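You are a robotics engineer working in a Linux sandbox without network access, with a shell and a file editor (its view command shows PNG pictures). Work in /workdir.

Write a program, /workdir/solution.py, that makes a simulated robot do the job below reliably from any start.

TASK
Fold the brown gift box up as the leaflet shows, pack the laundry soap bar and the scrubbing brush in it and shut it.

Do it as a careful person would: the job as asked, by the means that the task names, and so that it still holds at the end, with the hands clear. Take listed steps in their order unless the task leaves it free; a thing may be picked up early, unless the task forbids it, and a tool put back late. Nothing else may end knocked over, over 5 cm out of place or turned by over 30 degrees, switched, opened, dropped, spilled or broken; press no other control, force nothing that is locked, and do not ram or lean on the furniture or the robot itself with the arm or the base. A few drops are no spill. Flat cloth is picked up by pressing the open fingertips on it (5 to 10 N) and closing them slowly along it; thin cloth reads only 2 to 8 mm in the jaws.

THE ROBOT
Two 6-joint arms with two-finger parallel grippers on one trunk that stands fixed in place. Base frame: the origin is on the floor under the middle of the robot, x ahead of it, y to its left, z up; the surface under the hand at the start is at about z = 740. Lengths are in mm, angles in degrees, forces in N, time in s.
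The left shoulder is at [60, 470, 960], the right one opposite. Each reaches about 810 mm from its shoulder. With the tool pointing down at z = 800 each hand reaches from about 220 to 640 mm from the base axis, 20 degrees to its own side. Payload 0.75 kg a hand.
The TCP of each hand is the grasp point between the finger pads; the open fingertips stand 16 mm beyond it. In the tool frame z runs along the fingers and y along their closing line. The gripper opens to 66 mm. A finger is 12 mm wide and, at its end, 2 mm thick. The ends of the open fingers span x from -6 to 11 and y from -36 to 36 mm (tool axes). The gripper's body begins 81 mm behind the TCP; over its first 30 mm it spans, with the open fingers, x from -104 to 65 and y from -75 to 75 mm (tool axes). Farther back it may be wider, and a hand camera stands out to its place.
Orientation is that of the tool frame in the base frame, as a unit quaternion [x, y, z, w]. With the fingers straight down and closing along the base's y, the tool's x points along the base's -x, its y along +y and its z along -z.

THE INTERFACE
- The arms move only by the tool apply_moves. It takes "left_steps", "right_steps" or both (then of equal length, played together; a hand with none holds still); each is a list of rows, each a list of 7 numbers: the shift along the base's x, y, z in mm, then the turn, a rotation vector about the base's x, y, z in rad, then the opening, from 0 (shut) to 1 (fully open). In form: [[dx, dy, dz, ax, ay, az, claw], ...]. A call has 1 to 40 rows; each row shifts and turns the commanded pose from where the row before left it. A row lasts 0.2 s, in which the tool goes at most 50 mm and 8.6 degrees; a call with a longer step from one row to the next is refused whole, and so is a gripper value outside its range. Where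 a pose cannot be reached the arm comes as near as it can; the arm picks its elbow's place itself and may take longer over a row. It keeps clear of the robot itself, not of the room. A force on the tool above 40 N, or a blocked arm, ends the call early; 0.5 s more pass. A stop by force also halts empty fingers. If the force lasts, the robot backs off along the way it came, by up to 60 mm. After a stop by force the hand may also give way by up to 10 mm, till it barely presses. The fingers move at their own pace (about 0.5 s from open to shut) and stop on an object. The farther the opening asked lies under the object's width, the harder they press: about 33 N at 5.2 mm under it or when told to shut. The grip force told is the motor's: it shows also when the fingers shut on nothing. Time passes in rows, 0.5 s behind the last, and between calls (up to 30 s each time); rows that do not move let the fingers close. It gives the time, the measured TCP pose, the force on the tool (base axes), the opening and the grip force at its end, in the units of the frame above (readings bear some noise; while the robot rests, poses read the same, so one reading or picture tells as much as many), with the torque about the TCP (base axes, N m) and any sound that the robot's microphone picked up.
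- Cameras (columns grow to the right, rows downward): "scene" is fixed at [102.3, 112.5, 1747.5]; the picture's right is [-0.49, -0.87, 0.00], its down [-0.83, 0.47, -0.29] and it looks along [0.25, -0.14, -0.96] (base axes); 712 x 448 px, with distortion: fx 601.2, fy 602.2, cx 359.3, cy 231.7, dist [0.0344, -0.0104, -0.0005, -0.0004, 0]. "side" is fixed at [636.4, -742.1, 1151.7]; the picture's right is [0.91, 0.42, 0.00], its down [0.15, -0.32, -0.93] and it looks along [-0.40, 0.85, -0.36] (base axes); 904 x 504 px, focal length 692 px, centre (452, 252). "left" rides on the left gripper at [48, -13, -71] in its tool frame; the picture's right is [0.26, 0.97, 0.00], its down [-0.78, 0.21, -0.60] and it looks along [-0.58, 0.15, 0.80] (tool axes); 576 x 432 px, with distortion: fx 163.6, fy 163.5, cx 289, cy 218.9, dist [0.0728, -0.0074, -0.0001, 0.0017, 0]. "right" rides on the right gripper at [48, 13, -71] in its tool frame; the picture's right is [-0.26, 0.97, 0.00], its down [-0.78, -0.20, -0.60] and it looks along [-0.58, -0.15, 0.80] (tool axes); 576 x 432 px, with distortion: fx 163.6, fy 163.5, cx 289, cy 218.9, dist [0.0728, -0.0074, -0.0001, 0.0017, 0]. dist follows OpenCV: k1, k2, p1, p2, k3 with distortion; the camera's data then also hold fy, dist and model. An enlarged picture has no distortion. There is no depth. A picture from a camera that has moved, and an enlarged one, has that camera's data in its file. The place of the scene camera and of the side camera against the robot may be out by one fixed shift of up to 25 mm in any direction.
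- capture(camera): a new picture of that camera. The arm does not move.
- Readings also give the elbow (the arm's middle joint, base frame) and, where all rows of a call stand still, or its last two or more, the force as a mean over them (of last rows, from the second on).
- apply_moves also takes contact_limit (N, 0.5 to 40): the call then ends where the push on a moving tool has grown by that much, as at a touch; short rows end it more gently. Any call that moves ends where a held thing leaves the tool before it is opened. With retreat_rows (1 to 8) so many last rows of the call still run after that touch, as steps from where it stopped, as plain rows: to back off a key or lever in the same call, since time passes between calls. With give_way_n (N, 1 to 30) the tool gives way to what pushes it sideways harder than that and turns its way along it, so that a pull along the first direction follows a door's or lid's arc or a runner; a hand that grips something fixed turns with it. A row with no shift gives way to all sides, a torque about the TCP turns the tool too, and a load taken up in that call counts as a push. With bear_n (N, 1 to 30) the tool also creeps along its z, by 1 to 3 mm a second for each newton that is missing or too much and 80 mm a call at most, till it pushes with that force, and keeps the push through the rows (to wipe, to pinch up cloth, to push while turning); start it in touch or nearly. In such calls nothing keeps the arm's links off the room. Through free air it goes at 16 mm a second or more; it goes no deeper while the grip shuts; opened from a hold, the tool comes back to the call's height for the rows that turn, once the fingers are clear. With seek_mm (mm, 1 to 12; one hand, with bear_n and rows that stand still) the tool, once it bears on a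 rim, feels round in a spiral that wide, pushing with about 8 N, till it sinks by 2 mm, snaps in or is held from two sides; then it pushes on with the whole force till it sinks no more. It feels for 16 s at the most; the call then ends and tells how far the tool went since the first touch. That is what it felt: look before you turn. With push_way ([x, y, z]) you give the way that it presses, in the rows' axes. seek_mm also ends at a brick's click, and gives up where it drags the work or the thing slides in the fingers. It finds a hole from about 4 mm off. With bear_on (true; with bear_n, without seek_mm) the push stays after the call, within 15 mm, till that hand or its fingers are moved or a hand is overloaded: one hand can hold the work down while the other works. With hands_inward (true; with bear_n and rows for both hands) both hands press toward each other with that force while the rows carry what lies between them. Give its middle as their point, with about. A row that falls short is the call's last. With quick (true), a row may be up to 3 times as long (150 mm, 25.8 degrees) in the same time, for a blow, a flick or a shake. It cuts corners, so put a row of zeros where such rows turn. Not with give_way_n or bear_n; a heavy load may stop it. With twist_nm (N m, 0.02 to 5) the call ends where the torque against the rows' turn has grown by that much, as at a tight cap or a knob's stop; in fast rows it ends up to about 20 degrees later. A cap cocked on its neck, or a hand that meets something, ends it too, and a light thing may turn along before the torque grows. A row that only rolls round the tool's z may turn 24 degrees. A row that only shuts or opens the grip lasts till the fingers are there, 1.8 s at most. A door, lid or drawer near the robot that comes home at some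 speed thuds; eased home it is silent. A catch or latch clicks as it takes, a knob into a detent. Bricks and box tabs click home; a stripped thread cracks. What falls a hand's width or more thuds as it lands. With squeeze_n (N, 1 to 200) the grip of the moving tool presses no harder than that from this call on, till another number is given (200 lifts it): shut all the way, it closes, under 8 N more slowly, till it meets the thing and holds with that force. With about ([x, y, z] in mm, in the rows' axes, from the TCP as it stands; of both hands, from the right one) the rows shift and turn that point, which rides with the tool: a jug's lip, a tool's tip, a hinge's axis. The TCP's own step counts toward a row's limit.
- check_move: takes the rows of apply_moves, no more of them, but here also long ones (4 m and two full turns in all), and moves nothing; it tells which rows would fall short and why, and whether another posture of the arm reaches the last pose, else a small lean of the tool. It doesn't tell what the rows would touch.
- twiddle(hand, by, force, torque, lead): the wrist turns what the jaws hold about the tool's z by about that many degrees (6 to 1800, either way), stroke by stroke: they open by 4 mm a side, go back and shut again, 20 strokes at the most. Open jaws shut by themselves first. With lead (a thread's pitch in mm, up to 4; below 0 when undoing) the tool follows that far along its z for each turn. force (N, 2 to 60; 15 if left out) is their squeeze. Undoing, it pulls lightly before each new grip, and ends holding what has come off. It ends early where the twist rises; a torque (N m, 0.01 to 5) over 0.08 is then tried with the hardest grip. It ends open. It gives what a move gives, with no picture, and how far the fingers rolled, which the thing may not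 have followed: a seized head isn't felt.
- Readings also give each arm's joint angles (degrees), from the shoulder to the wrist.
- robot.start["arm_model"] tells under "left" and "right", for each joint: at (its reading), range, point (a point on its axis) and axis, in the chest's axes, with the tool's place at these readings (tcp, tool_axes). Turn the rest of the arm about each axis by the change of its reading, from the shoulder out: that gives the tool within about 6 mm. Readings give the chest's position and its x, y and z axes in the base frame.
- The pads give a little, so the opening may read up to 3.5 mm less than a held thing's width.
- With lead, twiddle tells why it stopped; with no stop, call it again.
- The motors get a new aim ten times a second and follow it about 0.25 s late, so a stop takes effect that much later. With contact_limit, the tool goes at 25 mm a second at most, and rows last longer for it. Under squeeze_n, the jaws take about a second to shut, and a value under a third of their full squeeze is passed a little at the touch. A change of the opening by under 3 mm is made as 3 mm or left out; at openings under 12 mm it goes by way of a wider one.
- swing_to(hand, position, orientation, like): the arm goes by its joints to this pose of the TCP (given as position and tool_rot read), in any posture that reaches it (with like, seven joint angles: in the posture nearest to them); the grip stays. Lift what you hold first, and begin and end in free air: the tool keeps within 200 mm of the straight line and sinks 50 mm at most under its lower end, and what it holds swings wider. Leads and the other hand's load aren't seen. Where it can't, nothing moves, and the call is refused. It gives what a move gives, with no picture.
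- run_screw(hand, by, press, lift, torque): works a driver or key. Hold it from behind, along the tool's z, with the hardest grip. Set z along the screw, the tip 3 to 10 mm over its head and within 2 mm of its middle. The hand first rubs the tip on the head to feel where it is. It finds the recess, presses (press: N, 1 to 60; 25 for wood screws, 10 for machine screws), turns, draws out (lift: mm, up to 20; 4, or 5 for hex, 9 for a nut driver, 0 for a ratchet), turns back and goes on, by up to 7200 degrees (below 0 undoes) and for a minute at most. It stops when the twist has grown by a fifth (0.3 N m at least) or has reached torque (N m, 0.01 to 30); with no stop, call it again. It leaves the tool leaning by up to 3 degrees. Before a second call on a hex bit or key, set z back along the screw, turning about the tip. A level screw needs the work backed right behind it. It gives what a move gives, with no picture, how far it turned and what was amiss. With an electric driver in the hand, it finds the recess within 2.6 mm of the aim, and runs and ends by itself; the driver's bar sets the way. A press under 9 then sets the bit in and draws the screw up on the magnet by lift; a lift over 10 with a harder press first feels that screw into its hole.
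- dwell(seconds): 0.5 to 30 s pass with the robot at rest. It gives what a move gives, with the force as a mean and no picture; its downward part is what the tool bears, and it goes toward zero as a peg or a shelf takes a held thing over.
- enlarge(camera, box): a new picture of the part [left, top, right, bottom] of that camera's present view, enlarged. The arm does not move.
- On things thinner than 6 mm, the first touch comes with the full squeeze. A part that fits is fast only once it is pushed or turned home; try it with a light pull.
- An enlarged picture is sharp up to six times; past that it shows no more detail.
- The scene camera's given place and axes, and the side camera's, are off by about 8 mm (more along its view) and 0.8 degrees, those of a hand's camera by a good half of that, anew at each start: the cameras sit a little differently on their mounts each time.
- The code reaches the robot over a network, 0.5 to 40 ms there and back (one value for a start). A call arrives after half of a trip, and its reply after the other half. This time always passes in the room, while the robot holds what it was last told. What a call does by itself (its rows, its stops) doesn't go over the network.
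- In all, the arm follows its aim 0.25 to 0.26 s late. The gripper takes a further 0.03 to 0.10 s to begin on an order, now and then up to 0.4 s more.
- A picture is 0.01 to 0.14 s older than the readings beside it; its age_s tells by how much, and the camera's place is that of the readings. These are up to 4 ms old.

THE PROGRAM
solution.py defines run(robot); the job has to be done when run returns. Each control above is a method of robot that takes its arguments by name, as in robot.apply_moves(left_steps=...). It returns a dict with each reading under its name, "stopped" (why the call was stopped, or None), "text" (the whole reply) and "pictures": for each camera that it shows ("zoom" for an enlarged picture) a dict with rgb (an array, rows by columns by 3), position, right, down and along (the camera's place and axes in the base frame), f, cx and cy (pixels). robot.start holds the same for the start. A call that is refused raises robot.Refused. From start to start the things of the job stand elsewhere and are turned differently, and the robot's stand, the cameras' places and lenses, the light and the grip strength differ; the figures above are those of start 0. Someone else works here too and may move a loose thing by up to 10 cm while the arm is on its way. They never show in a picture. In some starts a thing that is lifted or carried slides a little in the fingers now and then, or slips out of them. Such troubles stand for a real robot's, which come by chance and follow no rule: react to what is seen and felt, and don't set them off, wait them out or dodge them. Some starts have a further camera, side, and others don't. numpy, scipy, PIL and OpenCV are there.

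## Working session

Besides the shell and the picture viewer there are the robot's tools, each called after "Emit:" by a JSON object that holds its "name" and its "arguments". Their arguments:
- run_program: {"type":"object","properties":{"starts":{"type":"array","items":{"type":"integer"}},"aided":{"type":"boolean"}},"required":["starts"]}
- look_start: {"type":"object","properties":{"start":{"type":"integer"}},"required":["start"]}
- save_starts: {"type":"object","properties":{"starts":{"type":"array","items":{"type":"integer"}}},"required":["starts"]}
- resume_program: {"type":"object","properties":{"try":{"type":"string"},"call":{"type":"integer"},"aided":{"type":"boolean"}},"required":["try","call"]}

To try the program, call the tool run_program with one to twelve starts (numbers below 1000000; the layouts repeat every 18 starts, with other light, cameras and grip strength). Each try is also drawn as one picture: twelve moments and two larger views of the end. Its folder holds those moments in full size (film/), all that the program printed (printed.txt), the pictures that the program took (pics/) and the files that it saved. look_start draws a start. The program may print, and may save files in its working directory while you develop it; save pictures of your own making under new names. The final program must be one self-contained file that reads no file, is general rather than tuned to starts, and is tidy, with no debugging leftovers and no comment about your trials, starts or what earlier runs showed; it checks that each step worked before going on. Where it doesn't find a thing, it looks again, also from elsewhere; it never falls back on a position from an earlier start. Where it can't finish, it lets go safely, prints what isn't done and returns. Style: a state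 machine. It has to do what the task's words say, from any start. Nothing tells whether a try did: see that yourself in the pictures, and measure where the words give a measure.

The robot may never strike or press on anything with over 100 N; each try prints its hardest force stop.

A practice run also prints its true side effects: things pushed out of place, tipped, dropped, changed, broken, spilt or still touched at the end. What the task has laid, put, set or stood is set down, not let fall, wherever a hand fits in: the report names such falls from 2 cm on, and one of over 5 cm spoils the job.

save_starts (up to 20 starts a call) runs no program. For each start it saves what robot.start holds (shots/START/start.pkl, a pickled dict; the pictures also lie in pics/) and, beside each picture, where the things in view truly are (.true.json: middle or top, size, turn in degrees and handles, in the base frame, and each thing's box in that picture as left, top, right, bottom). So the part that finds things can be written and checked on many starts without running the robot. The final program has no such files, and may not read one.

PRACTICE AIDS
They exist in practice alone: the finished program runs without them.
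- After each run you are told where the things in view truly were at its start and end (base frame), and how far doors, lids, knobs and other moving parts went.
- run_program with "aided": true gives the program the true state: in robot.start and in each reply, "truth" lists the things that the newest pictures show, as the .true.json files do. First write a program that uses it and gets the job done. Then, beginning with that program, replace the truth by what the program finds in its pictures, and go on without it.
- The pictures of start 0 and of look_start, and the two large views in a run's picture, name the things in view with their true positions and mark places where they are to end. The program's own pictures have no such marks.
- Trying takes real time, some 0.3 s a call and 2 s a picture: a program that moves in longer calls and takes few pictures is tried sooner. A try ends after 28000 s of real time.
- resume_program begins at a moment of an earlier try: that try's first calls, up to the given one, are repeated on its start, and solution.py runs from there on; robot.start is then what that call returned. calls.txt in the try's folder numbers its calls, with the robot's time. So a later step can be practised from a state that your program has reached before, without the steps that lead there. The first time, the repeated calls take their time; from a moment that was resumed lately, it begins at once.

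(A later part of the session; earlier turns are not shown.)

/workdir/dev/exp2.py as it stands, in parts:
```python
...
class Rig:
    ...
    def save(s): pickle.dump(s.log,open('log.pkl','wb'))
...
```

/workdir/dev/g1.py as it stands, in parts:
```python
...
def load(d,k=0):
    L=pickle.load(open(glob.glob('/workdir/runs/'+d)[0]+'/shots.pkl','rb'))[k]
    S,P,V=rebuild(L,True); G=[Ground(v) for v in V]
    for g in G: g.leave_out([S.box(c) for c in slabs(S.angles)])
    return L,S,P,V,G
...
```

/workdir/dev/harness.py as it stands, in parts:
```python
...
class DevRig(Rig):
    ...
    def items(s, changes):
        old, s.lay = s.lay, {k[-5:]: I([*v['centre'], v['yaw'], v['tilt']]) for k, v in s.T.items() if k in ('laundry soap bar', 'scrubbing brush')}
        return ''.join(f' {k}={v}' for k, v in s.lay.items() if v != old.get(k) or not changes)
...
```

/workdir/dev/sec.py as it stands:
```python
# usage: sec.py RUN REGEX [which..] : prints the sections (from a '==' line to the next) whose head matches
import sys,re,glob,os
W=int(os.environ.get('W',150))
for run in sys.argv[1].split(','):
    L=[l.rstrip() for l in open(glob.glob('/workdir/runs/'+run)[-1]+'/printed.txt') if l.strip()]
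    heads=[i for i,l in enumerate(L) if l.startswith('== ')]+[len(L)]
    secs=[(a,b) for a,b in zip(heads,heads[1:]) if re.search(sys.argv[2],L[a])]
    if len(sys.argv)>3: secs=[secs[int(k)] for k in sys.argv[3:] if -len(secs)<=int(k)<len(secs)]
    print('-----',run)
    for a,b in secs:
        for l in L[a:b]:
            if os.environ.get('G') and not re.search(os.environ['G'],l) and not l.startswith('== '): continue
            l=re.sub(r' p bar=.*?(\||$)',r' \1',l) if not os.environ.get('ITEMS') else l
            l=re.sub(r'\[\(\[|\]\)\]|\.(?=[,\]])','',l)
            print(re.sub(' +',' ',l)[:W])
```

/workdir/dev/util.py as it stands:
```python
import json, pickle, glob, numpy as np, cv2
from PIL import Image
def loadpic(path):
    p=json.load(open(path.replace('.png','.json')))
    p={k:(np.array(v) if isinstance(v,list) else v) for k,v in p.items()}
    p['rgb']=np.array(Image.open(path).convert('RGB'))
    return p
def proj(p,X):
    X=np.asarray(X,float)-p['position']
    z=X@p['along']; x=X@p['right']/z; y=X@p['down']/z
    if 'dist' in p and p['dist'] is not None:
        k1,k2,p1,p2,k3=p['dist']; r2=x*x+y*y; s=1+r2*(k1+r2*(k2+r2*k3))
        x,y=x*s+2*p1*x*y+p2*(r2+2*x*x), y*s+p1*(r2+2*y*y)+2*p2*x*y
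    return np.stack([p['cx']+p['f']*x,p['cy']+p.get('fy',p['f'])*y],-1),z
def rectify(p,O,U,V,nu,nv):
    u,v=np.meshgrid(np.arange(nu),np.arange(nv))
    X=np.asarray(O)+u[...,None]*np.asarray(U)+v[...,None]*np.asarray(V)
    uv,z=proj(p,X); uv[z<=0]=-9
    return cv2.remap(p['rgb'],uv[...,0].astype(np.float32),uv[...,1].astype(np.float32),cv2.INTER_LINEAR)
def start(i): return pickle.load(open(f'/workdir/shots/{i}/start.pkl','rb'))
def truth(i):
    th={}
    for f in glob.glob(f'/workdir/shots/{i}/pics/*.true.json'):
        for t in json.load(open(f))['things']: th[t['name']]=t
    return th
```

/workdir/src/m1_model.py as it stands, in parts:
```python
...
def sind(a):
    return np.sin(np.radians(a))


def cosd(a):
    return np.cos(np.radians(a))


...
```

```bash
cd /workdir; cat dev/cl.py; cat dev/harness.py | head -120; sed -n 870,882p runs/073_start49/calls.txt | cut -c1-200; ls runs/073_start49/pics | tail -30
```

```text
# cl.py RUN a b : per call, both tips (as read) in the true box frame, and true angles that changed
from vt import *
run,a,b=sys.argv[1],int(sys.argv[2]),int(sys.argv[3])
log=pickle.load(open(f'/workdir/runs/{run}/log.pkl','rb')); T={}; old={}
I=lambda v: ','.join(f'{x:.0f}' for x in v)
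off=len(log)-1-max(pickle.load(open(f'/workdir/runs/{run}/marks.pkl','rb')))
first=int(open(f'/workdir/runs/{run}/printed.txt').read().split('END')[1].split('#')[1].split()[0])-(len(log)-1)
for k,(aim,r) in enumerate(log,first):
    for t in r.get('truth') or []: T[t['name'].replace('brown gift box ','')]=t
    if not a<=k<=b or 'left_position' not in r: continue
    B=T['brown gift box']; inv=on_table([*B['centre'][:2],B['yaw']]).inverse(); A={n:T[n]['now'] for n in CREASES if n in T}
    print(k,*[f"{h[0]} {I(inv(pose_of(r,h).tip()))} w{r[h+'_width']:.0f} F {I(-inv.rot@r[h+'_force'])}" for h in HANDS],I([*B['centre'][:2],B['yaw']]),*[f"{''.join(w[0] for w in n.split())}={v:.0f}" for n,v in A.items() if abs(v-old.get(n,999))>0.8]); old=A


# ================= dev harness (real sight, truth only for printing) =================
import pickle, base64, time as _time
np.set_printoptions(precision=1, suppress=True, linewidth=200)
I = lambda v: ','.join(f'{x:.0f}' for x in v)
SHORT = {k: ''.join(w[0] for w in k.split()) for k in CREASES}
SAVED = None

class DevRig(Rig):
    def __init__(s, robot):
        s.T = {}; s.fresh = set(); s.shots = []; s.log = []; s.aim = {}; s.calls = -1
        super().__init__(robot); s.take(robot.start)
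    def take(s, r):
        for t in r.get('truth') or []: s.T[t['name'].replace('brown gift box ', '')] = t
        if r.get('truth'): s.fresh = {t['name'].replace('brown gift box ', '') for t in r['truth']}
        s.calls += 1
        if 'left_position' in r:
            for l in r['text'].split('\n'):
                if not l.startswith(('stop', 't:', 'left_', 'right_', 'chest', 'left joints allow', 'right joints allow')): print('   NOTE', l[:200])
        s.log.append(({h: (p.tcp, p.rot) for h, p in s.aim.items()}, {k: v for k, v in r.items() if k != 'pictures'}))
        return super().take(r)
    def true_box(s):
        b = s.T['brown gift box']; return on_table([*b['centre'][:2], b['yaw']])
    def true_angles(s): return {k: s.T[k]['now'] if k in s.T else 0.0 for k in CREASES}
    told = {}
    def brief(s, changes=False):
        if not s.T: return f"t={s.reply['t']:.0f} #{s.calls}"
        b = s.T['brown gift box']; old, s.told = s.told, s.true_angles()
        return f"t={s.reply['t']:.0f} #{s.calls} ({b['centre'][0]:.0f},{b['centre'][1]:.0f},{b['yaw']:.0f}{'^%d' % b['tilt'] if b['tilt'] else ''}) " + ' '.join(f"{SHORT[k]}={v:.{int(abs(v) < 9)}f}{'' if k in s.fresh else '?'}" for k, v in s.true_angles().items() if (abs(v - old.get(k, 0)) if changes else abs(v)) > 0.6) + s.items(changes)
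    lay = {}
    def items(s, changes):
        old, s.lay = s.lay, {k[-5:]: I([*v['centre'], v['yaw'], v['tilt']]) for k, v in s.T.items() if k in ('laundry soap bar', 'scrubbing brush')}
        return ''.join(f' {k}={v}' for k, v in s.lay.items() if v != old.get(k) or not changes)
    def zoom(s, c, X, half):
        p = s.cams[c]
        d = np.asarray(X, float) - p['position']; z = d @ p['along']
        u = p['cx'] + p['f'] * (d @ p['right']) / z; v = p['cy'] + p['f'] * (d @ p['down']) / z
        H, W = p['rgb'].shape[:2]; a = half * p['f'] / z; b = a * H / W
        u = np.clip(u, a, W - a); v = np.clip(v, b, H - b)
        s.enlarged(c, [max(0, u - a), max(0, v - b), min(W, u + a), min(H, v + b)])

class DevJob(Job):
    verbose = True; plan = None; task = 'LOOK'
    def __init__(s, robot):
        super().__init__(robot); s.rig = DevRig(robot); s.marks = {}; s.shots = []; s.pending = []
        s.rig.cams = dict(robot.start.get('pictures', {}))
        if SAVED:
            d = pickle.loads(base64.b64decode(SAVED)); P = lambda t: Pose(*t); F = lambda t: Frame(*t)
            s.sight.state, s.sight.cov = d['sight']; r = s.rig; r.calls = d['calls']; r.lead = d['lead']
            r.calibration = {h: s.sight.calibration(h) for h in HANDS}
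            r.aim = {h: P(d['aim'][h]) for h in HANDS}; r.sent = {h: P(d['sent'][h]) for h in HANDS}
            s.world = World(s.sight.box, F(d['edge']), F(d['leaflet']), {k: F(v) for k, v in d['things'].items()}, s.sight.angles, d.get('ends', (-600, 600)))
            r.cams = {c: {**p, 'rgb': np.zeros(p['rgb'], np.uint8)} for c, p in d['cams'].items()}
            s.scene = View('scene', r.cams['scene']); s.scene.camera = s.sight.camera(s.scene); vars(s).update(d.get('more', {})); r.heard = d.get('heard', '')
            s.done = {(k if isinstance(k, str) else (globals()[k[0]], k[1])): v for k, v in s.done.items()}; s.adopt()
    def state(s):
        r, w, U = s.rig, s.world, lambda o: tuple(vars(o).values())
        return dict(sight=(s.sight.state.copy(), s.sight.cov.copy()), calls=r.calls, lead=dict(r.lead), aim={h: U(r.aim[h]) for h in HANDS}, sent={h: U(r.sent[h]) for h in HANDS},
                    edge=U(w.edge), ends=w.ends, leaflet=U(w.leaflet), things={k: U(v) for k, v in w.things.items()}, cams={c: {**p, 'rgb': p['rgb'].shape} for c, p in r.cams.items() if c not in HANDS},
                    more=dict(done={(k if isinstance(k, str) else (k[0].__name__, k[1])): v for k, v in s.done.items()}, task=s.task), heard='click' * ('click' in r.heard))
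    def mark(s): s.marks[s.rig.calls] = s.state()
    def view(s, source, picture=None, **k):
        picture = picture or s.rig.picture(source)
        ok, png = cv2.imencode('.png', picture['rgb'])
        s.pending.append((source, {**picture, 'rgb': png}, {k: v for k, v in s.rig.reply.items() if k not in ('pictures', 'truth', 'text')}))
        s.before = (s.sight.state.copy(), s.sight.cov.copy())
        return super().view(source, picture, **k)
    def seen(s, tag, doubtful=()):
        s.shots.append(dict(tag=tag, views=s.pending, before=s.before, after=s.sight.state.copy(), doubtful=list(doubtful), truth=dict(s.rig.T), calls=s.rig.calls)); s.pending = []
        if not s.rig.T: return ' '.join([I(s.sight.state[:3]), *[f'{SHORT[k]}={v:.0f}' for k, v in s.sight.angles.items() if abs(v) > 2]])
        d = s.sight.state[:3] - s.rig.true_box().flat(); d[2] = wrap(d[2]); T = s.rig.true_angles()
        return f'err {I(d)} ' + ' '.join(f'{SHORT[k]}{v - T[k]:+.0f}' for k, v in s.sight.angles.items() if abs(v - T[k]) > 3.5 and k in s.rig.fresh)
    def survey(s, **k):
        doubtful = list(s.doubtful)
        try: return super().survey(**k)
        finally: print('   done', s.rig.brief(not s.verbose), '|', s.seen('survey', doubtful)); s.mark()
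    def glance(s, hand, **k):
        try: return super().glance(hand, **k)
        finally:
            e = s.seen('glance')
            if s.verbose: print('   glance', e)
    def note(s, tag):
        if not s.verbose: return
        rig, h = s.rig, s.plan.hand; inv = s.world.box.inverse()
        print("  ", tag, "tip", I(inv(rig.pose(h).tip(getattr(s.plan.way.style, 'finger', 0)))), 'F', I(inv.rot @ rig.effort(h)), 'A', I(inv(rig.pose(OTHER[h]).tip())), 'F', I(inv.rot @ rig.effort(OTHER[h])), rig.brief(True).split(' p bar')[0])
    def carry_out(s, step, plan):
        s.plan = plan; k = plan.way.keys[1]
        print('==', type(step).__name__, step.name, plan.hand, f'cost {plan.cost:.1f}', *(['z', I(k.rot[:, 2] * 10), 'tip', I(k.tip()), *(['anchor', I(plan.anchor.style), I(plan.anchor.keys[1].rot[:, 2] * 10)] if plan.anchor else [])] if s.verbose else []))
        super().carry_out(step, plan)
    def move_box(s, goal):
        print('== Move to', I(goal), f'cpu {_time.process_time():.0f}'); super().move_box(np.array(goal, float))
    def spot(s, name, hand):
        try: super().spot(name, hand)
        finally:
            s.seen('spot'); t = [v for k, v in s.rig.T.items() if name in k]
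            print('   spot', I(s.world.things[name].flat()) if name in s.world.things else None, 'true', *[I([*v['centre'], v['yaw']]) for v in t])
    def see_room(s, views): super().see_room(views); s.room()
    def room(s):
        w = s.world; print('   edge', I(w.edge.flat()), I(w.ends), 'leaflet', I(w.leaflet.flat()), *[f'{k} {I(v.flat())}' for k, v in w.things.items()])

class DevMachine(Machine):
    until = State.DONE; MOST_TROUBLES = 4
    def __init__(s, job):
        super().__init__(job); s.state = s.task = State[job.task]
    def turn(s):
        if s.state is s.until: return State.DONE
        if s.state is not s.task and s.state is not State.RECOVER: print('####', s.state.name, s.job.rig.brief(), f'cpu {_time.process_time():.0f}')
        if s.state is not State.RECOVER: s.job.task = s.state.name
        return super().turn()
    def note_trouble(s, e):
        super().note_trouble(e); print('   TROUBLE', str(e)[:110], s.job.rig.brief(True))
        if not isinstance(e, Trouble):
            import traceback; print(traceback.format_exc()[-700:])

def main(job): DevMachine(job).run()

def run(robot):
    job = DevJob(robot)
    try: main(job)
870 1134.5 s apply_moves
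871 1135.2 s apply_moves
872 1136.0 s apply_moves
873 1136.0 s capture
874 1137.2 s apply_moves
875 1143.1 s apply_moves
876 1145.4 s apply_moves
877 1147.2 s apply_moves
878 1148.0 s apply_moves
879 1148.0 s capture
880 1149.2 s apply_moves
881 1150.3 s apply_moves
882 1151.3 s apply_moves
956_left.json
956_left.png
957_right.json
957_right.png
958_zoom.json
958_zoom.png
960_left.json
960_left.png
961_right.json
961_right.png
962_scene.json
962_scene.png
964_left.json
964_left.png
965_right.json
965_right.png
966_scene.json
966_scene.png
968_left.json
968_left.png
969_right.json
969_right.png
970_scene.json
970_scene.png
972_left.json
972_left.png
973_right.json
973_right.png
974_scene.json
974_scene.png
```

```bash
cd /workdir; cat > dev/tr.py <<'E'
# tr.py RUN a b : raw truth of the box per call
from vt import *
run,a,b=sys.argv[1],int(sys.argv[2]),int(sys.argv[3])
log=pickle.load(open(f'/workdir/runs/{run}/log.pkl','rb'))
first=int(open(f'/workdir/runs/{run}/printed.txt').read().split('END')[1].split('#')[1].split()[0])-(len(log)-1)
for k,(aim,r) in enumerate(log,first):
    if a<=k<=b:
        for t in r.get('truth') or []:
            if t['name'] in ('brown gift box','laundry soap bar','scrubbing brush') or (len(sys.argv)>4 and sys.argv[4] in t['name']): print(k,{x:(np.round(v,1).tolist() if not isinstance(v,str) else v[-14:]) for x,v in t.items() if x in('name','centre','yaw','tilt','now','size')})
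        print('   ',{x:r[x] for x in r if x in('left_position','right_position','right_width','stopped')})
E
cd dev; python3 tr.py 073_start49 875 880; cd ..; python3 - <<'E'
import glob,json
for f in sorted(glob.glob('/workdir/runs/073_start49/pics/9[0-5]*.png')): print(f.split('/')[-1],end=' ')
E
```

```text
875 {'name': 'brown gift box', 'centre': [374.0, 27.0, 741.0], 'size': [183.0, 153.0, 3.0], 'yaw': -13.0, 'tilt': 0}
875 {'name': 'undry soap bar', 'centre': [408.0, 20.0, 757.0], 'size': [105.0, 48.0, 28.0], 'yaw': -103.0, 'tilt': 0}
875 {'name': 'crubbing brush', 'centre': [344.0, 36.0, 758.0], 'size': [100.0, 44.0, 31.0], 'yaw': 79.0, 'tilt': 0}
    {'stopped': None, 'left_position': [346.5, 37.2, 892.7], 'right_position': [333.2, -43.1, 812.7], 'right_width': 0.0}
876 {'name': 'brown gift box', 'centre': [349.0, -45.0, 765.0], 'size': [183.0, 153.0, 3.0], 'yaw': -12.0, 'tilt': 18}
876 {'name': 'undry soap bar', 'centre': [386.0, -42.0, 778.0], 'size': [105.0, 48.0, 28.0], 'yaw': -102.0, 'tilt': 18}
876 {'name': 'crubbing brush', 'centre': [322.0, -25.0, 778.0], 'size': [100.0, 44.0, 31.0], 'yaw': 79.0, 'tilt': 18}
    {'stopped': None, 'left_position': [344.1, 33.9, 893.0], 'right_position': [312.4, -93.9, 856.0], 'right_width': 0.0}
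877 {'name': 'brown gift box', 'centre': [349.0, -46.0, 765.0], 'size': [183.0, 153.0, 3.0], 'yaw': -12.0, 'tilt': 18}
877 {'name': 'undry soap bar', 'centre': [386.0, -43.0, 777.0], 'size': [105.0, 48.0, 28.0], 'yaw': -102.0, 'tilt': 18}
877 {'name': 'crubbing brush', 'centre': [321.0, -26.0, 778.0], 'size': [100.0, 44.0, 31.0], 'yaw': 79.0, 'tilt': 18}
    {'stopped': None, 'left_position': [346.6, 29.0, 860.6], 'right_position': [312.5, -95.1, 856.0], 'right_width': 0.0}
878 {'name': 'brown gift box', 'centre': [349.0, -46.0, 765.0], 'size': [183.0, 153.0, 3.0], 'yaw': -12.0, 'tilt': 18}
878 {'name': 'undry soap bar', 'centre': [386.0, -43.0, 778.0], 'size': [105.0, 48.0, 28.0], 'yaw': -102.0, 'tilt': 18}
878 {'name': 'crubbing brush', 'centre': [322.0, -25.0, 779.0], 'size': [100.0, 44.0, 31.0], 'yaw': 79.0, 'tilt': 18}
    {'stopped': None, 'left_position': [346.6, 29.2, 859.7], 'right_position': [312.9, -93.7, 857.0], 'right_width': 0.0}
879 {'name': 'brown gift box', 'centre': [349.0, -46.0, 765.0], 'size': [183.0, 153.0, 3.0], 'yaw': -12.0, 'tilt': 18}
879 {'name': 'undry soap bar', 'centre': [386.0, -43.0, 778.0], 'size': [105.0, 48.0, 28.0], 'yaw': -102.0, 'tilt': 18}
879 {'name': 'crubbing brush', 'centre': [322.0, -25.0, 779.0], 'size': [100.0, 44.0, 31.0], 'yaw': 79.0, 'tilt': 18}
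    {'stopped': None}
880 {'name': 'brown gift box', 'centre': [348.0, -34.0, 741.0], 'size': [183.0, 153.0, 3.0], 'yaw': -16.0, 'tilt': 0}
880 {'name': 'undry soap bar', 'centre': [385.0, -29.0, 757.0], 'size': [105.0, 48.0, 28.0], 'yaw': -107.0, 'tilt': 0}
880 {'name': 'crubbing brush', 'centre': [323.0, -7.0, 758.0], 'size': [100.0, 44.0, 31.0], 'yaw': 75.0, 'tilt': 0}
    {'stopped': None, 'left_position': [346.3, 30.0, 857.8], 'right_position': [303.6, -61.1, 846.0], 'right_width': 0.0}
900_left.png 901_right.png 902_zoom.png 905_left.png 911_left.png 918_left.png 919_right.png 920_zoom.png 924_right.png 930_left.png 936_right.png 956_left.png 957_right.png 958_zoom.png 
```

```bash
cd /workdir; python3 - <<'E'
from PIL import Image
a=[Image.open(f'runs/073_start49/pics/{n}.png').convert('RGB') for n in ('930_left','936_right')]
W=Image.new('RGB',(1400,525))
for i,im in enumerate(a): W.paste(im.resize((700,525)),(700*i,0))
W.save('pics/a.png')
E
```

```text
(no output)
```

View /workdir/pics/a.png

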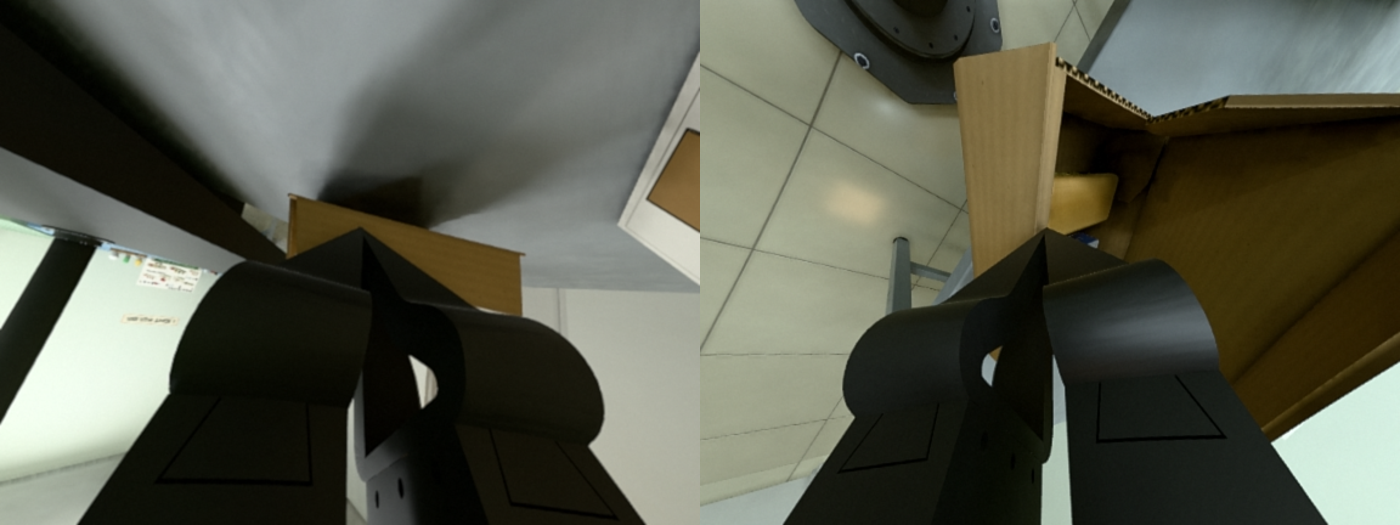

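```bash
cd /workdir
cat > dev/ed1.py <<'E'
from vt import *
import glob,re
for d in sorted(glob.glob('/workdir/runs/07[013]_start*')):
    t=open(d+'/printed.txt').read().split('\n')
    e=[l for l in t if l.startswith('   edge')][-1].split()[1]; ex,ey,ea=map(float,e.split(','))
    k=[i for i,l in enumerate(t) if l.startswith('== ShutLid')]
    if not k: continue
    P=[tuple(map(float,m)) for l in t[k[0]:] for m in re.findall(r'#\d+ \((-?\d+),(-?\d+),(-?\d+)',l)]
    dep=lambda p:(p[0]-ex)*cosd(ea)+(p[1]-ey)*sind(ea)
    p=P[0]; front=np.array([sind(p[2]),-cosd(p[2])])@(cosd(ea),sind(ea))
    print(d[-11:],e,p,'depth %.0f'%dep(p),'front.n %.1f'%front,'least %.0f'%min(map(dep,P)),'moved %.0f'%max(np.hypot(q[0]-p[0],q[1]-p[1]) for q in P), t[k[0]].split('anchor')[1])
E
cd dev; python3 ed1.py
```

```text
070_start20 124,124,45 (347.0, 38.0, -153.0) depth 97 front.n 0.3 least 93 moved 6  -18,-71,61 3,6,-7
070_start22 328,0,0 (413.0, 5.0, -36.0) depth 85 front.n -0.6 least 83 moved 4  -18,-71,61 3,6,-7
070_start23 184,0,0 (395.0, -4.0, -38.0) depth 211 front.n -0.6 least 211 moved 4  0,-71,61 -3,6,-7
070_start24 192,5,2 (321.0, -36.0, -27.0) depth 127 front.n -0.5 least 127 moved 0  18,-71,61 -3,6,-7
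070_start25 288,0,0 (372.0, 4.0, -36.0) depth 84 front.n -0.6 least 82 moved 3  18,-71,61 -3,6,-7
070_start27 127,127,45 (386.0, 25.0, -20.0) depth 111 front.n -0.9 least 37 moved 77  0,-71,61 -1,7,-7
070_start28 176,5,2 (346.0, -30.0, -28.0) depth 169 front.n -0.5 least 110 moved 207  18,-71,61 -3,6,-7
070_start31 116,122,46 (362.0, 24.0, -16.0) depth 100 front.n -0.9 least 98 moved 2  0,-71,61 -1,7,-7
070_start33 228,0,0 (378.0, 4.0, -28.0) depth 150 front.n -0.5 least 150 moved 0  18,-71,61 -3,6,-7
070_start34 232,6,2 (361.0, -1.0, -19.0) depth 129 front.n -0.4 least 127 moved 3  18,-71,61 -3,6,-7
070_start35 130,130,45 (361.0, 30.0, -10.0) depth 93 front.n -0.8 least 91 moved 3  0,-71,61 -1,6,-8
071_start24 192,5,2 (318.0, -35.0, -28.0) depth 125 front.n -0.5 least 125 moved 7  18,-71,61 -3,6,-7
071_start27 127,127,45 (387.0, 6.0, -141.0) depth 98 front.n 0.1 least 93 moved 11  18,-71,61 3,6,-7
071_start28 176,5,2 (346.0, -5.0, -23.0) depth 170 front.n -0.4 least 168 moved 3  18,-71,61 -3,6,-7
071_start33 228,0,0 (358.0, 5.0, -31.0) depth 130 front.n -0.5 least 129 moved 8  18,-71,61 -3,6,-7
071_start37 127,127,45 (391.0, 36.0, -21.0) depth 122 front.n -0.9 least 117 moved 5  -36,-71,61 -3,6,-7
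071_start42 184,10,3 (314.0, -32.0, -27.0) depth 128 front.n -0.5 least 127 moved 2  18,-71,61 -3,6,-7
071_start45 127,127,45 (370.0, 6.0, -20.0) depth 86 front.n -0.9 least 85 moved 4  0,-71,61 -1,7,-7
071_start46 180,9,3 (389.0, -4.0, -40.0) depth 208 front.n -0.7 least 208 moved 6  -18,-71,61 -3,6,-7
071_start51 228,0,0 (377.0, 3.0, -29.0) depth 149 front.n -0.5 least 148 moved 3  0,-71,61 -3,6,-7
073_start39 232,0,0 (395.0, 7.0, -38.0) depth 163 front.n -0.6 least 161 moved 3  18,-71,61 -3,6,-7
073_start41 196,0,0 (389.0, -6.0, -38.0) depth 193 front.n -0.6 least 192 moved 6  -18,-71,61 -3,6,-7
073_start43 284,0,0 (377.0, 11.0, -28.0) depth 93 front.n -0.5 least 93 moved 8  18,-71,61 -3,6,-7
073_start44 188,0,0 (321.0, 64.0, -170.0) depth 133 front.n -0.2 least 132 moved 3  0,-71,61 3,6,-7
073_start47 184,5,2 (363.0, -9.0, -151.0) depth 178 front.n -0.5 least 178 moved 8  -18,-71,61 3,6,-7
073_start48 240,0,0 (388.0, 4.0, -39.0) depth 148 front.n -0.6 least 145 moved 6  -18,-71,61 -3,6,-7
073_start49 124,124,45 (374.0, 27.0, -13.0) depth 108 front.n -0.8 least -28 moved 149  -36,-71,61 -1,7,-7
073_start50 118,125,46 (368.0, 35.0, -170.0) depth 109 front.n 0.6 least 105 moved 5  0,-71,61 1,6,-8
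073_start53 127,127,45 (398.0, 0.0, -41.0) depth 102 front.n -1.0 least 101 moved 11  -36,-71,61 -3,6,-7
073_start54 176,9,3 (326.0, -30.0, -27.0) depth 148 front.n -0.5 least 148 moved 5  18,-71,61 -3,6,-7
```

```bash
cd /workdir; ITEMS=1 python3 dev/sec.py 073_start40 'brush|Move' | cut -c1-230 | tail -60
```

```text
----- 073_start40
== Move to 520,10,4 cpu 13
== Move to 435,0,45 cpu 33
== Move to 435,0,333 cpu 66
== Move to 548,-90,45 cpu 105
== Move to 413,0,333 cpu 121
== Pack brush right cost 0.6 z -1,4,-9 tip -33,5,16
 spot 596,-256,150 true 594,-252,755,152
 gripped 35.6 tip 282,-138,14 F 5,6,-1 A -295,311,308 F -1,-0,2 t=924 #671 (414,3,-29) brush=565,-304,762,158,85
 TROUBLE the brush is not between the fingers t=926 #672 (414,3,-29)
 done t=932 #678 (414,3,-29) fw=90 wt=94 iw=85 bw=26 l=-0.7 lf=48 ls=91 lfe=90 lbe=88 llw=93 rs=91 rfe=90 rbe=95? rlw=94? p bar=438,-277,754,-160,0 br
== Pack brush right cost 0.7 z -1,4,-9 tip -33,5,16
 spot None true 565,-304,762,158
 TROUBLE the brush is no longer there t=938 #681 (414,3,-29)
 done t=945 #687 (414,3,-29) fw=90 wt=94 iw=85 bw=26 l=-0.7 lf=48 ls=91 lfe=90 lbe=88 llw=93 rs=91 rfe=90 rbe=95? rlw=94? p bar=438,-277,754,-160,0 br
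== Pack brush right cost 0.7 z -1,4,-9 tip -33,5,16
 spot None true 565,-304,762,158
 TROUBLE the brush is no longer there t=950 #690 (414,3,-29)
 done t=957 #696 (414,3,-29) fw=90 wt=94 iw=85 bw=26 l=-0.7 lf=48 ls=91 lfe=90 lbe=88 llw=93 rs=91 rfe=90 rbe=95? rlw=94? p bar=438,-277,754,-160,0 br
== Pack brush right cost 0.6 z -1,4,-9 tip -33,5,16
 spot None true 565,-304,762,158
 TROUBLE the brush is no longer there t=962 #698 (414,3,-29)
 done t=969 #704 (414,3,-29) fw=90 wt=94 iw=85 bw=26 l=-0.7 lf=48 ls=91 lfe=90 lbe=88 llw=93 rs=91 rfe=90 rbe=95? rlw=94? p bar=438,-277,754,-160,0 br
== Pack brush right cost 0.6 z -1,4,-9 tip -33,5,16
 spot None true 565,-304,762,158
 TROUBLE the brush is no longer there t=974 #706 (414,3,-29)
Not done: pack the soap bar and the brush; shut the lid; see that the lid stays shut. Last trouble: the brush is no longer there
END t=977 #708 (414,3,-29) fw=90 wt=94 iw=85 bw=26? l=-0.7 lf=48 ls=91? lfe=90? lbe=88 llw=93 rs=91 rfe=90 rbe=95 rlw=94? p bar=438,-277,754,-160,0 br
```

```bash
cd /workdir; python3 dev/sec.py 070_start27 ShutLid | cut -c1-200 | head -14; cd dev; python3 tr.py 073_start40 664 672 | grep -v "gift\|soap"; cd ..; ls runs/073_start40/pics | grep -E '^7[0-4]' | grep png | tr '\n' ' '
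```

```text
----- 070_start27
== ShutLid lid left cost 2.0 z -0,-7,-7 tip -0,274,66 anchor 0,-71,61 -1,7,-7
 glance err 7,2,0 lfe+7 llw+14
 glance err 6,1,-0 lfe+6 llw+14
 over tip 4,4,148 F 12,-9,-11 A 3,-68,63 F -0,2,-16 t=1118 #847 (386,25,-20^1) fw=90 wt=91 iw=88 bw=91 l=38
 down tip 8,-4,120 F 2,-5,-14 A -4,-127,103 F -0,-0,4 t=1123 #849 (377,-6,-18) fw=90 llw=85 rbe=94
 glance err 16,36,-2 l+16 lfe+7 llw+16
 TROUBLE the box is not where it was t=1123 #852 (377,-6,-18)
 done t=1132 #860 (375,-9,-17) fw=90 wt=91 iw=89 bw=44 l=18 lf=48 ls=91 lfe=90 lbe=93 llw=84 rs=91? rfe=90 rbe=93? rlw=95 | err 7,2,0 bw-14 l+30 lf-5 
== ShutLid lid left cost 1.3 z -0,-6,-8 tip 17,173,52 anchor 18,-71,61 -1,7,-7
 glance err 7,2,0 bw-17 l+29 lf-4 lfe+7 llw+16
 glance err 9,0,-1 bw-17 l+29 lf-4 lfe+7 llw+16
 over tip 40,26,120 F 8,-12,-2 A 20,-64,63 F 2,10,-22 t=1152 #871 (378,-9,-19^5) fw=90 wt=94 iw=86 bw=91 l=38 lfe=91 rfe=91
 down tip 26,-8,108 F 9,-6,-5 A 21,-126,106 F 0,-1,4 t=1156 #873 (356,-42,-30) fw=90 lf=38 lfe=90 rfe=90
664 {'name': 'crubbing brush', 'centre': [594.0, -252.0, 755.0], 'size': [100.0, 44.0, 31.0], 'yaw': 152.0, 'tilt': 0}
    {'stopped': None}
665 {'name': 'crubbing brush', 'centre': [594.0, -252.0, 755.0], 'size': [100.0, 44.0, 31.0], 'yaw': 152.0, 'tilt': 0}
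    {'stopped': None}
666 {'name': 'crubbing brush', 'centre': [594.0, -252.0, 755.0], 'size': [100.0, 44.0, 31.0], 'yaw': 152.0, 'tilt': 0}
    {'stopped': None, 'left_position': [313.2, 415.6, 1064.0], 'right_position': [600.5, -257.8, 859.0], 'right_width': 65.9}
667 {'name': 'crubbing brush', 'centre': [594.0, -252.0, 755.0], 'size': [100.0, 44.0, 31.0], 'yaw': 152.0, 'tilt': 0}
    {'stopped': None}
668 {'name': 'crubbing brush', 'centre': [571.0, -297.0, 755.0], 'size': [100.0, 44.0, 31.0], 'yaw': 153.0, 'tilt': 0}
    {'stopped': None, 'left_position': [313.0, 415.7, 1064.0], 'right_position': [591.5, -251.0, 797.1], 'right_width': 65.9}
669 {'name': 'crubbing brush', 'centre': [569.0, -301.0, 755.0], 'size': [100.0, 44.0, 31.0], 'yaw': 153.0, 'tilt': 0}
    {'stopped': None, 'left_position': [313.0, 415.7, 1064.0], 'right_position': [592.7, -256.7, 795.7], 'right_width': 65.9}
670 {'name': 'crubbing brush', 'centre': [564.0, -306.0, 765.0], 'size': [100.0, 44.0, 31.0], 'yaw': 159.0, 'tilt': 61}
    {'stopped': None, 'left_position': [313.0, 415.7, 1064.1], 'right_position': [589.8, -253.5, 765.5], 'right_width': 65.9}
671 {'name': 'crubbing brush', 'centre': [565.0, -304.0, 762.0], 'size': [100.0, 44.0, 31.0], 'yaw': 158.0, 'tilt': 85}
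    {'stopped': None, 'left_position': [313.0, 415.7, 1064.1], 'right_position': [592.8, -258.6, 765.5], 'right_width': 35.6}
672 {'name': 'crubbing brush', 'centre': [565.0, -304.0, 762.0], 'size': [100.0, 44.0, 31.0], 'yaw': 158.0, 'tilt': 85}
    {'stopped': None, 'left_position': [313.0, 415.7, 1064.1], 'right_position': [592.8, -257.7, 857.1], 'right_width': 0.0}
700_right.png 706_left.png 715_left.png 716_right.png 717_zoom.png 719_right.png 728_left.png 729_right.png 730_zoom.png 733_right.png 738_left.png 739_right.png 740_zoom.png 743_right.png 747_left.png 748_right.png 749_zoom.png 
```

```bash
cd /workdir; sed -n '1,/^CHAINS/p' src/m4_vision.py
```

```text
# ---------------------------------------------------------------- seeing the box

class View:
    """One picture. Cardboard stands out by its `tone`, the log of red over blue, whatever the light."""

    def __init__(self, source, picture, reading=None):
        self.source, self.reading = source, reading
        axes = np.stack([picture[key] for key in ("right", "down", "along")], 1)
        self.camera = self.given = Frame(Rotation.from_matrix(axes).as_matrix(), np.array(picture["position"], float))
        self.focal = np.array([picture["f"], picture.get("fy", picture["f"])])
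        self.centre = np.array([picture["cx"], picture["cy"]])
        self.lens = np.array(picture.get("dist", np.zeros(5)), float)
        log = np.log(cv2.GaussianBlur(np.float32(picture["rgb"]), (0, 0), 0.7) + 8)
        lit = log.max(-1) > np.percentile(log[..., 0], 85) - 1.5
        self.maps = np.dstack([log[..., 0] - log[..., 2], log.mean(-1), cv2.erode(np.float32(lit), np.ones((3, 3)))])

    def gain(self, square):
        return 1 + square * (self.lens[0] + square * (self.lens[1] + square * self.lens[4]))

    def project(self, points):
        """The pixels of points in the base frame; far outside the picture for what the lens cannot show."""
        local = (points - self.camera.origin) @ self.camera.rot
        x, y = (local[..., i] / np.maximum(local[..., 2], 1e-3) for i in (0, 1))
        square = np.minimum(x * x + y * y, 5.0)
        gain, (p1, p2) = self.gain(square), self.lens[2:4]
        bent = np.stack([x * gain + 2 * p1 * x * y + p2 * (square + 2 * x * x),
                         y * gain + 2 * p2 * x * y + p1 * (square + 2 * y * y)], -1)
        return np.where(square[..., None] < 5, self.centre + self.focal * bent, -9999.0)

    def sample(self, pixels):
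        """Tone, lightness and whether they can be trusted, at an array of pixels."""
        flat = np.float32(pixels).reshape(-1, 2)
        padded = np.pad(flat, ((0, -len(flat) % 512 or 512), (0, 0))).reshape(-1, 512, 2)
        found = cv2.remap(self.maps, padded, None, cv2.INTER_LINEAR, borderMode=cv2.BORDER_CONSTANT)
        return found.reshape(-1, 3)[:len(flat)].reshape(*pixels.shape[:-1], 3)

    def cardboard(self):
        """A map at a quarter of the size: 1 for cardboard, -1 for the table, 0 for what is left out."""
        tone, _, trust = cv2.split(cv2.resize(self.maps, None, fx=0.25, fy=0.25, interpolation=cv2.INTER_AREA))
        return np.interp(tone - np.percentile(tone[trust >= 0.9 * trust.max()], 18), (0.2, 0.45), (-1, 1)) * trust

    def filling(self, solids):
        """The area in square mm that shows cardboard within the silhouette of convex solids, less that which does not."""
        covered = np.zeros(self.cardboard.shape, np.uint8)
        for pixels in map(self.project, solids):
            if pixels.min() > -9999:
                cv2.fillConvexPoly(covered, np.int32(pixels * 4 - 6), 1, cv2.LINE_8, 4)
        return (self.cardboard * covered).sum() * (4 * np.linalg.norm(solids[0][0] - self.camera.origin) / self.focal[0]) ** 2

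    def mask(self, balls, radii, blocks):
        """Leaves out of the picture these spheres and these cuboids, each given as a frame and two corners."""
        height, width = self.maps.shape[:2]
        bent = (np.dstack(np.meshgrid(np.arange(1.5, width, 4), np.arange(1.5, height, 4))) - self.centre) / self.focal
        straight = bent
        for _ in range(6):
            straight = bent / self.gain(np.minimum((straight * straight).sum(-1, keepdims=True), 5))
        rays = unit(np.dstack([straight, np.ones(straight.shape[:2])])) @ self.camera.rot.T
        balls = balls - self.camera.origin
        reach = np.linalg.norm(balls, axis=1)
        apart = reach > radii + 8
        hidden = (rays @ balls[apart].T > np.sqrt(reach[apart] ** 2 - radii[apart] ** 2)).any(-1)
        for frame, low, high in blocks:
            eye, way = frame.inverse()(self.camera.origin), rays @ frame.rot + 1e-9
            near, far = np.sort([(low - eye) / way, (high - eye) / way], 0)
            hidden |= np.maximum(near.max(-1), 0) < far.min(-1)
        self.maps[..., 2] *= cv2.resize(np.float32(~hidden), (width, height))


class Outline:
    """The panels as convex slabs, and their outlines cut into short straight pieces, on the flat blank."""
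    PIECE = 17.0

    def __init__(self):
        self.names = list(PANELS)
        self.planes = np.tile([0.0, 0.0, 1.0, BOARD], (len(PANELS), 10, 1))
        self.planes[:, -1] = 0, 0, -1, 0
        pieces = []
        for number, panel in enumerate(PANELS.values()):
            corners = np.pad(panel.outline, ((0, 0), (0, 1)))
            for edge, (a, b) in enumerate(zip(corners, np.roll(corners, 1, 0))):
                out = unit(np.cross(b - a, Z))
                out *= np.sign(out @ (a - corners.mean(0)))
                self.planes[number, edge] = *out, out @ a
                count = int(np.ceil(np.linalg.norm(b - a) / self.PIECE))
                pieces += [(number, a + (b - a) * (i + 0.5) / count, (b - a) / count, out) for i in range(count)]
        self.panel, self.middle, self.span, self.out = map(np.array, zip(*pieces))
        tabs = (self.middle[:, 1] < -195) & (abs(abs(self.middle[:, 0]) - 52) < 16)
        self.middle[tabs] -= Y * 2.4
        self.carries = np.array([[crease in lineage(name) for crease in CREASES] for name in PANELS])

    def posed(self, box, angles):
        """The rotations and origins of all panels in the base frame."""
        frames = panel_frames(angles)
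        return (box.rot @ np.array([frames[name].rot for name in self.names]),
                box(np.array([frames[name].origin for name in self.names])))

    def first_hit(self, rots, origins, eye, points):
        """How far beyond each point the ray from the eye first meets a panel, and which one."""
        normals = self.planes[..., :3] @ np.swapaxes(rots, 1, 2)
        gaps = self.planes[..., 3] - (normals * (eye - origins)[:, None]).sum(-1)
        rates = (unit(points - eye) @ normals.reshape(-1, 3).T).reshape(-1, *gaps.shape) + 1e-12
        enter = np.where(rates < 0, gaps / rates, 0).max(-1)
        leave = np.where(rates > 0, gaps / rates, np.inf).min(-1)
        hits = np.where(enter < leave, enter, np.inf)
        return hits.min(-1) - np.linalg.norm(points - eye, axis=-1), hits.argmin(-1)

    def contours(self, view, rots, origins, among=None):
        """The pieces of outline that the camera sees against the table or against cardboard well behind them."""
        chosen = np.arange(len(self.panel)) if among is None else np.flatnonzero(among[self.panel])
        panel, eye = self.panel[chosen], view.camera.origin
        middle, span, out = ((rots[panel] @ part[chosen, :, None])[..., 0] for part in (self.middle, self.span, self.out))
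        up, middle = rots[panel, :, 2], middle + origins[panel]
        sight = eye - middle - up * BOARD / 2
        above, before = (sight * up).sum(-1, keepdims=True), (sight * out).sum(-1, keepdims=True)
        on_top = (above > 0) != (before > 0)
        middle = middle + up * BOARD * on_top
        across = unit(out * abs(above) + up * abs(before) * (2 * on_top - 1))
        stride = view.project(middle + across) - view.project(middle)
        seen = np.flatnonzero(view.sample(view.project(middle + across))[:, 1] > 0)
        behind, backing = self.first_hit(rots, origins, eye, middle[seen] + across[seen] * 2.5)
        inside, _ = self.first_hit(rots, origins, eye, middle[seen] - across[seen] * 0.7)
        flush = (abs(((middle[seen] - origins[backing]) * rots[backing, :, 2]).sum(-1)) < 7) & (behind < np.inf)
        kept = (behind > 7) & (inside > -9) & ~flush
        seen = seen[kept]
        return Contours(panel[seen], middle[seen], span[seen], across[seen], stride[seen], np.isinf(behind[kept]))


@dataclass
class Contours:
    """Pieces of the box's contours in one view. `across` points away from the cardboard; `stride` is a mm of it in pixels."""
    panel: np.ndarray
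    middle: np.ndarray
    span: np.ndarray
    across: np.ndarray
    stride: np.ndarray
    bare: np.ndarray

    @property
    def scale(self):
        return np.linalg.norm(self.stride, axis=-1)

    def evidence(self, view, reach):
        """How much it looks like such a contour, from 0 to 1, at each pixel up to `reach` from where it should be."""
        points = view.project(self.middle[:, None] + self.span[:, None] * np.linspace(-0.4, 0.4, 5)[:, None])
        steps = np.arange(-reach - 2, reach + 3)[:, None] * unit(self.stride)[:, None, None]
        found = view.sample(points[:, :, None] + steps)
        profile, trusted = found.mean(1), found[..., 2].mean(1) > 0.7
        drop = (profile[:, :-4] + profile[:, 1:-3] - profile[:, 3:-1] - profile[:, 4:]) / 2
        strength = np.where(self.bare[:, None], np.maximum(drop[..., 0], 0) / 0.15, abs(drop[..., 1]) / 0.2)
        return strength ** 2 / (1 + strength ** 2), trusted[:, :-4] & trusted[:, 4:], strength

    def offsets(self, view, spread):
        """How far out each piece is seen, in mm, and how sure that is. `spread` is the doubt beforehand, in pixels."""
        reach = int(min(40, 2.5 * spread.max(initial=0) + 2))
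        likeness, trusted, strength = self.evidence(view, reach)
        peaks = (strength[:, 1:-1] >= strength[:, :-2]) & (strength[:, 1:-1] > strength[:, 2:]) & trusted[:, 1:-1]
        steps = np.arange(1 - reach, reach)
        scores = np.where(peaks, likeness[:, 1:-1] ** 2 * np.exp(-0.5 * (steps / spread[:, None]) ** 2), 0)
        best, rows = scores.argmax(1), np.arange(len(scores))
        low, top, high = (strength[rows, best + i] for i in range(3))
        shift = steps[best] + 0.5 * (high - low) / np.maximum(2 * top - low - high, 1e-6)
        return shift / self.scale, scores.max(1) / (scores.sum(1) + 0.06)

    def support(self, view, slack):
        """For each piece, from -1 to 1, whether the picture shows it within `slack` mm; 0 where it cannot tell."""
        likeness, trusted, _ = self.evidence(view, 4)
        near = np.exp(-0.5 * (np.arange(-4, 5) / (1.0 + slack * self.scale[:, None])) ** 4)
        length = np.linalg.norm(view.project(self.middle + self.span) - view.project(self.middle), axis=-1)
        weight = trusted[:, 4] * np.minimum(length / 12, 1) * np.where(self.bare, 1, 0.7)
        return weight * np.clip(3 * ((likeness * trusted * near).max(1) - 0.42), -1, 1), weight


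OUTLINE = Outline()


class Ground:
    """A view laid onto the table top: how much warmer and how much lighter than the table each cell looks."""
    CELL = 4.0
    CORNER = np.array([40.0, -660.0])
    SHAPE = (220, 330)

    def __init__(self, view):
        self.eye = view.camera.origin
        self.cells = self.CORNER + self.CELL * np.moveaxis(np.indices(self.SHAPE), 0, -1)
        tone, light, trust = np.moveaxis(view.sample(view.project(np.dstack([self.cells, np.full(self.SHAPE, TABLE_Z)]))), -1, 0)
        self.known = (trust > 0.9) & (np.linalg.norm(self.cells - self.eye[:2], axis=-1) < 4 * (self.eye[2] - TABLE_Z))
        middle = self.known & (abs(self.cells - (450, 0)) < (230, 450)).all(-1)
        self.known &= middle.sum() > 500
        grey = np.percentile(tone[middle], 18) if self.known.any() else 0.0
        self.warmth = tone - grey
        self.lightness = light - (np.median(light[middle & (abs(self.warmth) < 0.08)]) if self.known.any() else 0.0)

    def rising(self, values, low, high):
        """-1 up to `low`, 1 from `high` on, 0 where the cell was not seen."""
        return np.float32(np.interp(values, (low, high), (-1, 1)) * self.known)

    def cover(self, solids, shape, corner):
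        """Which cells of a map with that corner are hidden by convex solids, given by their corners."""
        covered = np.zeros(shape, np.uint8)
        for corners in solids:
            scale = (self.eye[2] - TABLE_Z) / np.maximum(self.eye[2] - corners[:, 2:], 100)
            shadow = (self.eye[:2] + (corners[:, :2] - self.eye[:2]) * scale - corner) / self.CELL
            cv2.fillConvexPoly(covered, cv2.convexHull(np.int32(shadow[:, ::-1] * 8)), 1, cv2.LINE_8, 3)
        return covered

    def leave_out(self, solids, margin=8):
        grown = np.ones((2 * int(margin / self.CELL) + 1,) * 2)
        self.known &= cv2.dilate(self.cover(solids, self.SHAPE, self.CORNER), grown) == 0

    def match(self, likeness, place, solids, rim):
        """How well solids that stand at `place` would fit at each cell instead."""
        extent = abs(np.vstack(solids) - (*place[:2], TABLE_Z)).max(0)
        half = int(min(130, (extent[:2].max() + extent[2] + 2.5 * rim) / self.CELL))
        shape = self.cover(solids, (2 * half + 1, 2 * half + 1), place[:2] - half * self.CELL)
        template = shape - cv2.GaussianBlur(np.float32(shape), (0, 0), rim / self.CELL)
        return cv2.matchTemplate(np.pad(likeness, half), template, cv2.TM_CCORR) / (abs(template).sum() + 1e-6)


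def best_place(grounds, likenesses, solids, near, reach, yaws, rim):
    """The place on the table, within reach of `near`, where solids fit best, and how well they fit there."""
    allowed = np.linalg.norm(grounds[0].cells - near[:2], axis=-1) < reach
    best = (-np.inf, None)
    for yaw in yaws:
        frame = on_table([*near[:2], yaw])
        fit = sum(ground.match(likeness, near, [frame(corners) for corners in solids], rim)
                  for ground, likeness in zip(grounds, likenesses))
        cell = np.unravel_index(np.where(allowed, fit, -np.inf).argmax(), fit.shape)
        if fit[cell] > best[0]:
            best = (fit[cell], np.array([*grounds[0].cells[cell], yaw]))
    return best


def slabs(angles):
    """The corners of each panel, in the box frame."""
    return [frame(np.pad(PANELS[name].outline, ((0, 0), (0, 1)), constant_values=BOARD))
            for name, frame in panel_frames(angles).items()]


def block(name):
    """The corners of a loose thing, from the middle of its foot."""
    return np.array(list(itertools.product((-0.5, 0.5), (-0.5, 0.5), (0, 1)))) * SIZES[name]


def find_table(grounds):
    """The table's edge next to the robot, beyond which there is most grey and least floor, and its two ends."""
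    grey = np.clip(sum(ground.rising(-ground.warmth, -0.17, -0.07) for ground in grounds), -1, 1) - 0.03
    cells = grounds[0].cells
    near, marks, best = np.linalg.norm(cells, axis=-1) < 610, np.arange(-1200, 1201, 4), (-np.inf, None)
    for yaw in np.arange(-60, 61, 1.5):
        way = turn(Z, yaw)[:2, 0]
        gains = np.cumsum(np.histogram(cells[near] @ way, marks, weights=grey[near])[0][::-1])[::-1]
        if gains.max() > best[0]:
            best = (gains.max(), on_table([*(way * marks[gains.argmax()]), yaw]))
    local = (cells - best[1].origin[:2]) @ best[1].rot[:2, :2]
    sums = np.cumsum(np.histogram(local[..., 1], marks, weights=grey * (abs(local[..., 0] - 90) < 78))[0])
    return best[1], (marks[sums.argmin() + 1], marks[sums.argmax() + 1])


def find_leaflet(grounds, edge, near):
    """The foot of the leaflet, a light board that leans back, and how well it fits."""
    likenesses = [ground.rising(cv2.morphologyEx(ground.lightness, cv2.MORPH_CLOSE, np.ones((7, 7))), 0.12, 0.32)
                  for ground in grounds]
    place = np.array([*(near[:2] + edge.rot[:2, 0] * 300), edge.flat()[2]])
    for reach, turns in ((260, range(-30, 31, 6)), (50, range(-6, 7, 2))):
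        fit, place = best_place(grounds, likenesses, [LEAFLET], place, reach, place[2] + np.array(turns), 25)
    return fit, on_table(place)


def find_thing(name, grounds, near, reach):
    """Where the blue and white soap bar or the wooden brush lies, and how well it fits."""
    if name == "brush":
        likenesses = [ground.rising(np.maximum(ground.warmth, -ground.lightness - 0.4), 0.25, 0.5) for ground in grounds]
    else:
        likenesses = [ground.rising(np.minimum(np.maximum(-ground.warmth, ground.lightness - abs(ground.warmth)),
                                               cv2.dilate(-ground.warmth * ground.known, np.ones((11, 11)))), 0.15, 0.4)
                      for ground in grounds]
    seen_only = [np.where(ground.known, likeness, np.float32(-1)) for ground, likeness in zip(grounds, likenesses)]
    fit, place = best_place(grounds, seen_only, [block(name)], near, reach, range(0, 180, 12), 9)
    place = best_place(grounds, likenesses, [block(name)], place, 30, place[2] + np.arange(-12, 13, 3), 9)[1]
    return fit, on_table(place)


def twist(before, after):
    """The small motion from one frame to another, as the shift of the base's origin and the turn."""
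    spin = to_rotvec(after.rot @ before.rot.T)
    return np.append(after.origin - before.origin - np.cross(spin, before.origin), spin)


FINGER_OUTLINE = np.array([(15.6, 17.5, -20), (8.75, 0.3, 16.4), (-1.25, 0, 15.6), (-17.7, 4.5, -30)])

# Narrow panels show too little of themselves. Their creases are sought together with the next, among these settings.
CHAINS = {"wall top": ([], []), "back wall": ([], []),
```

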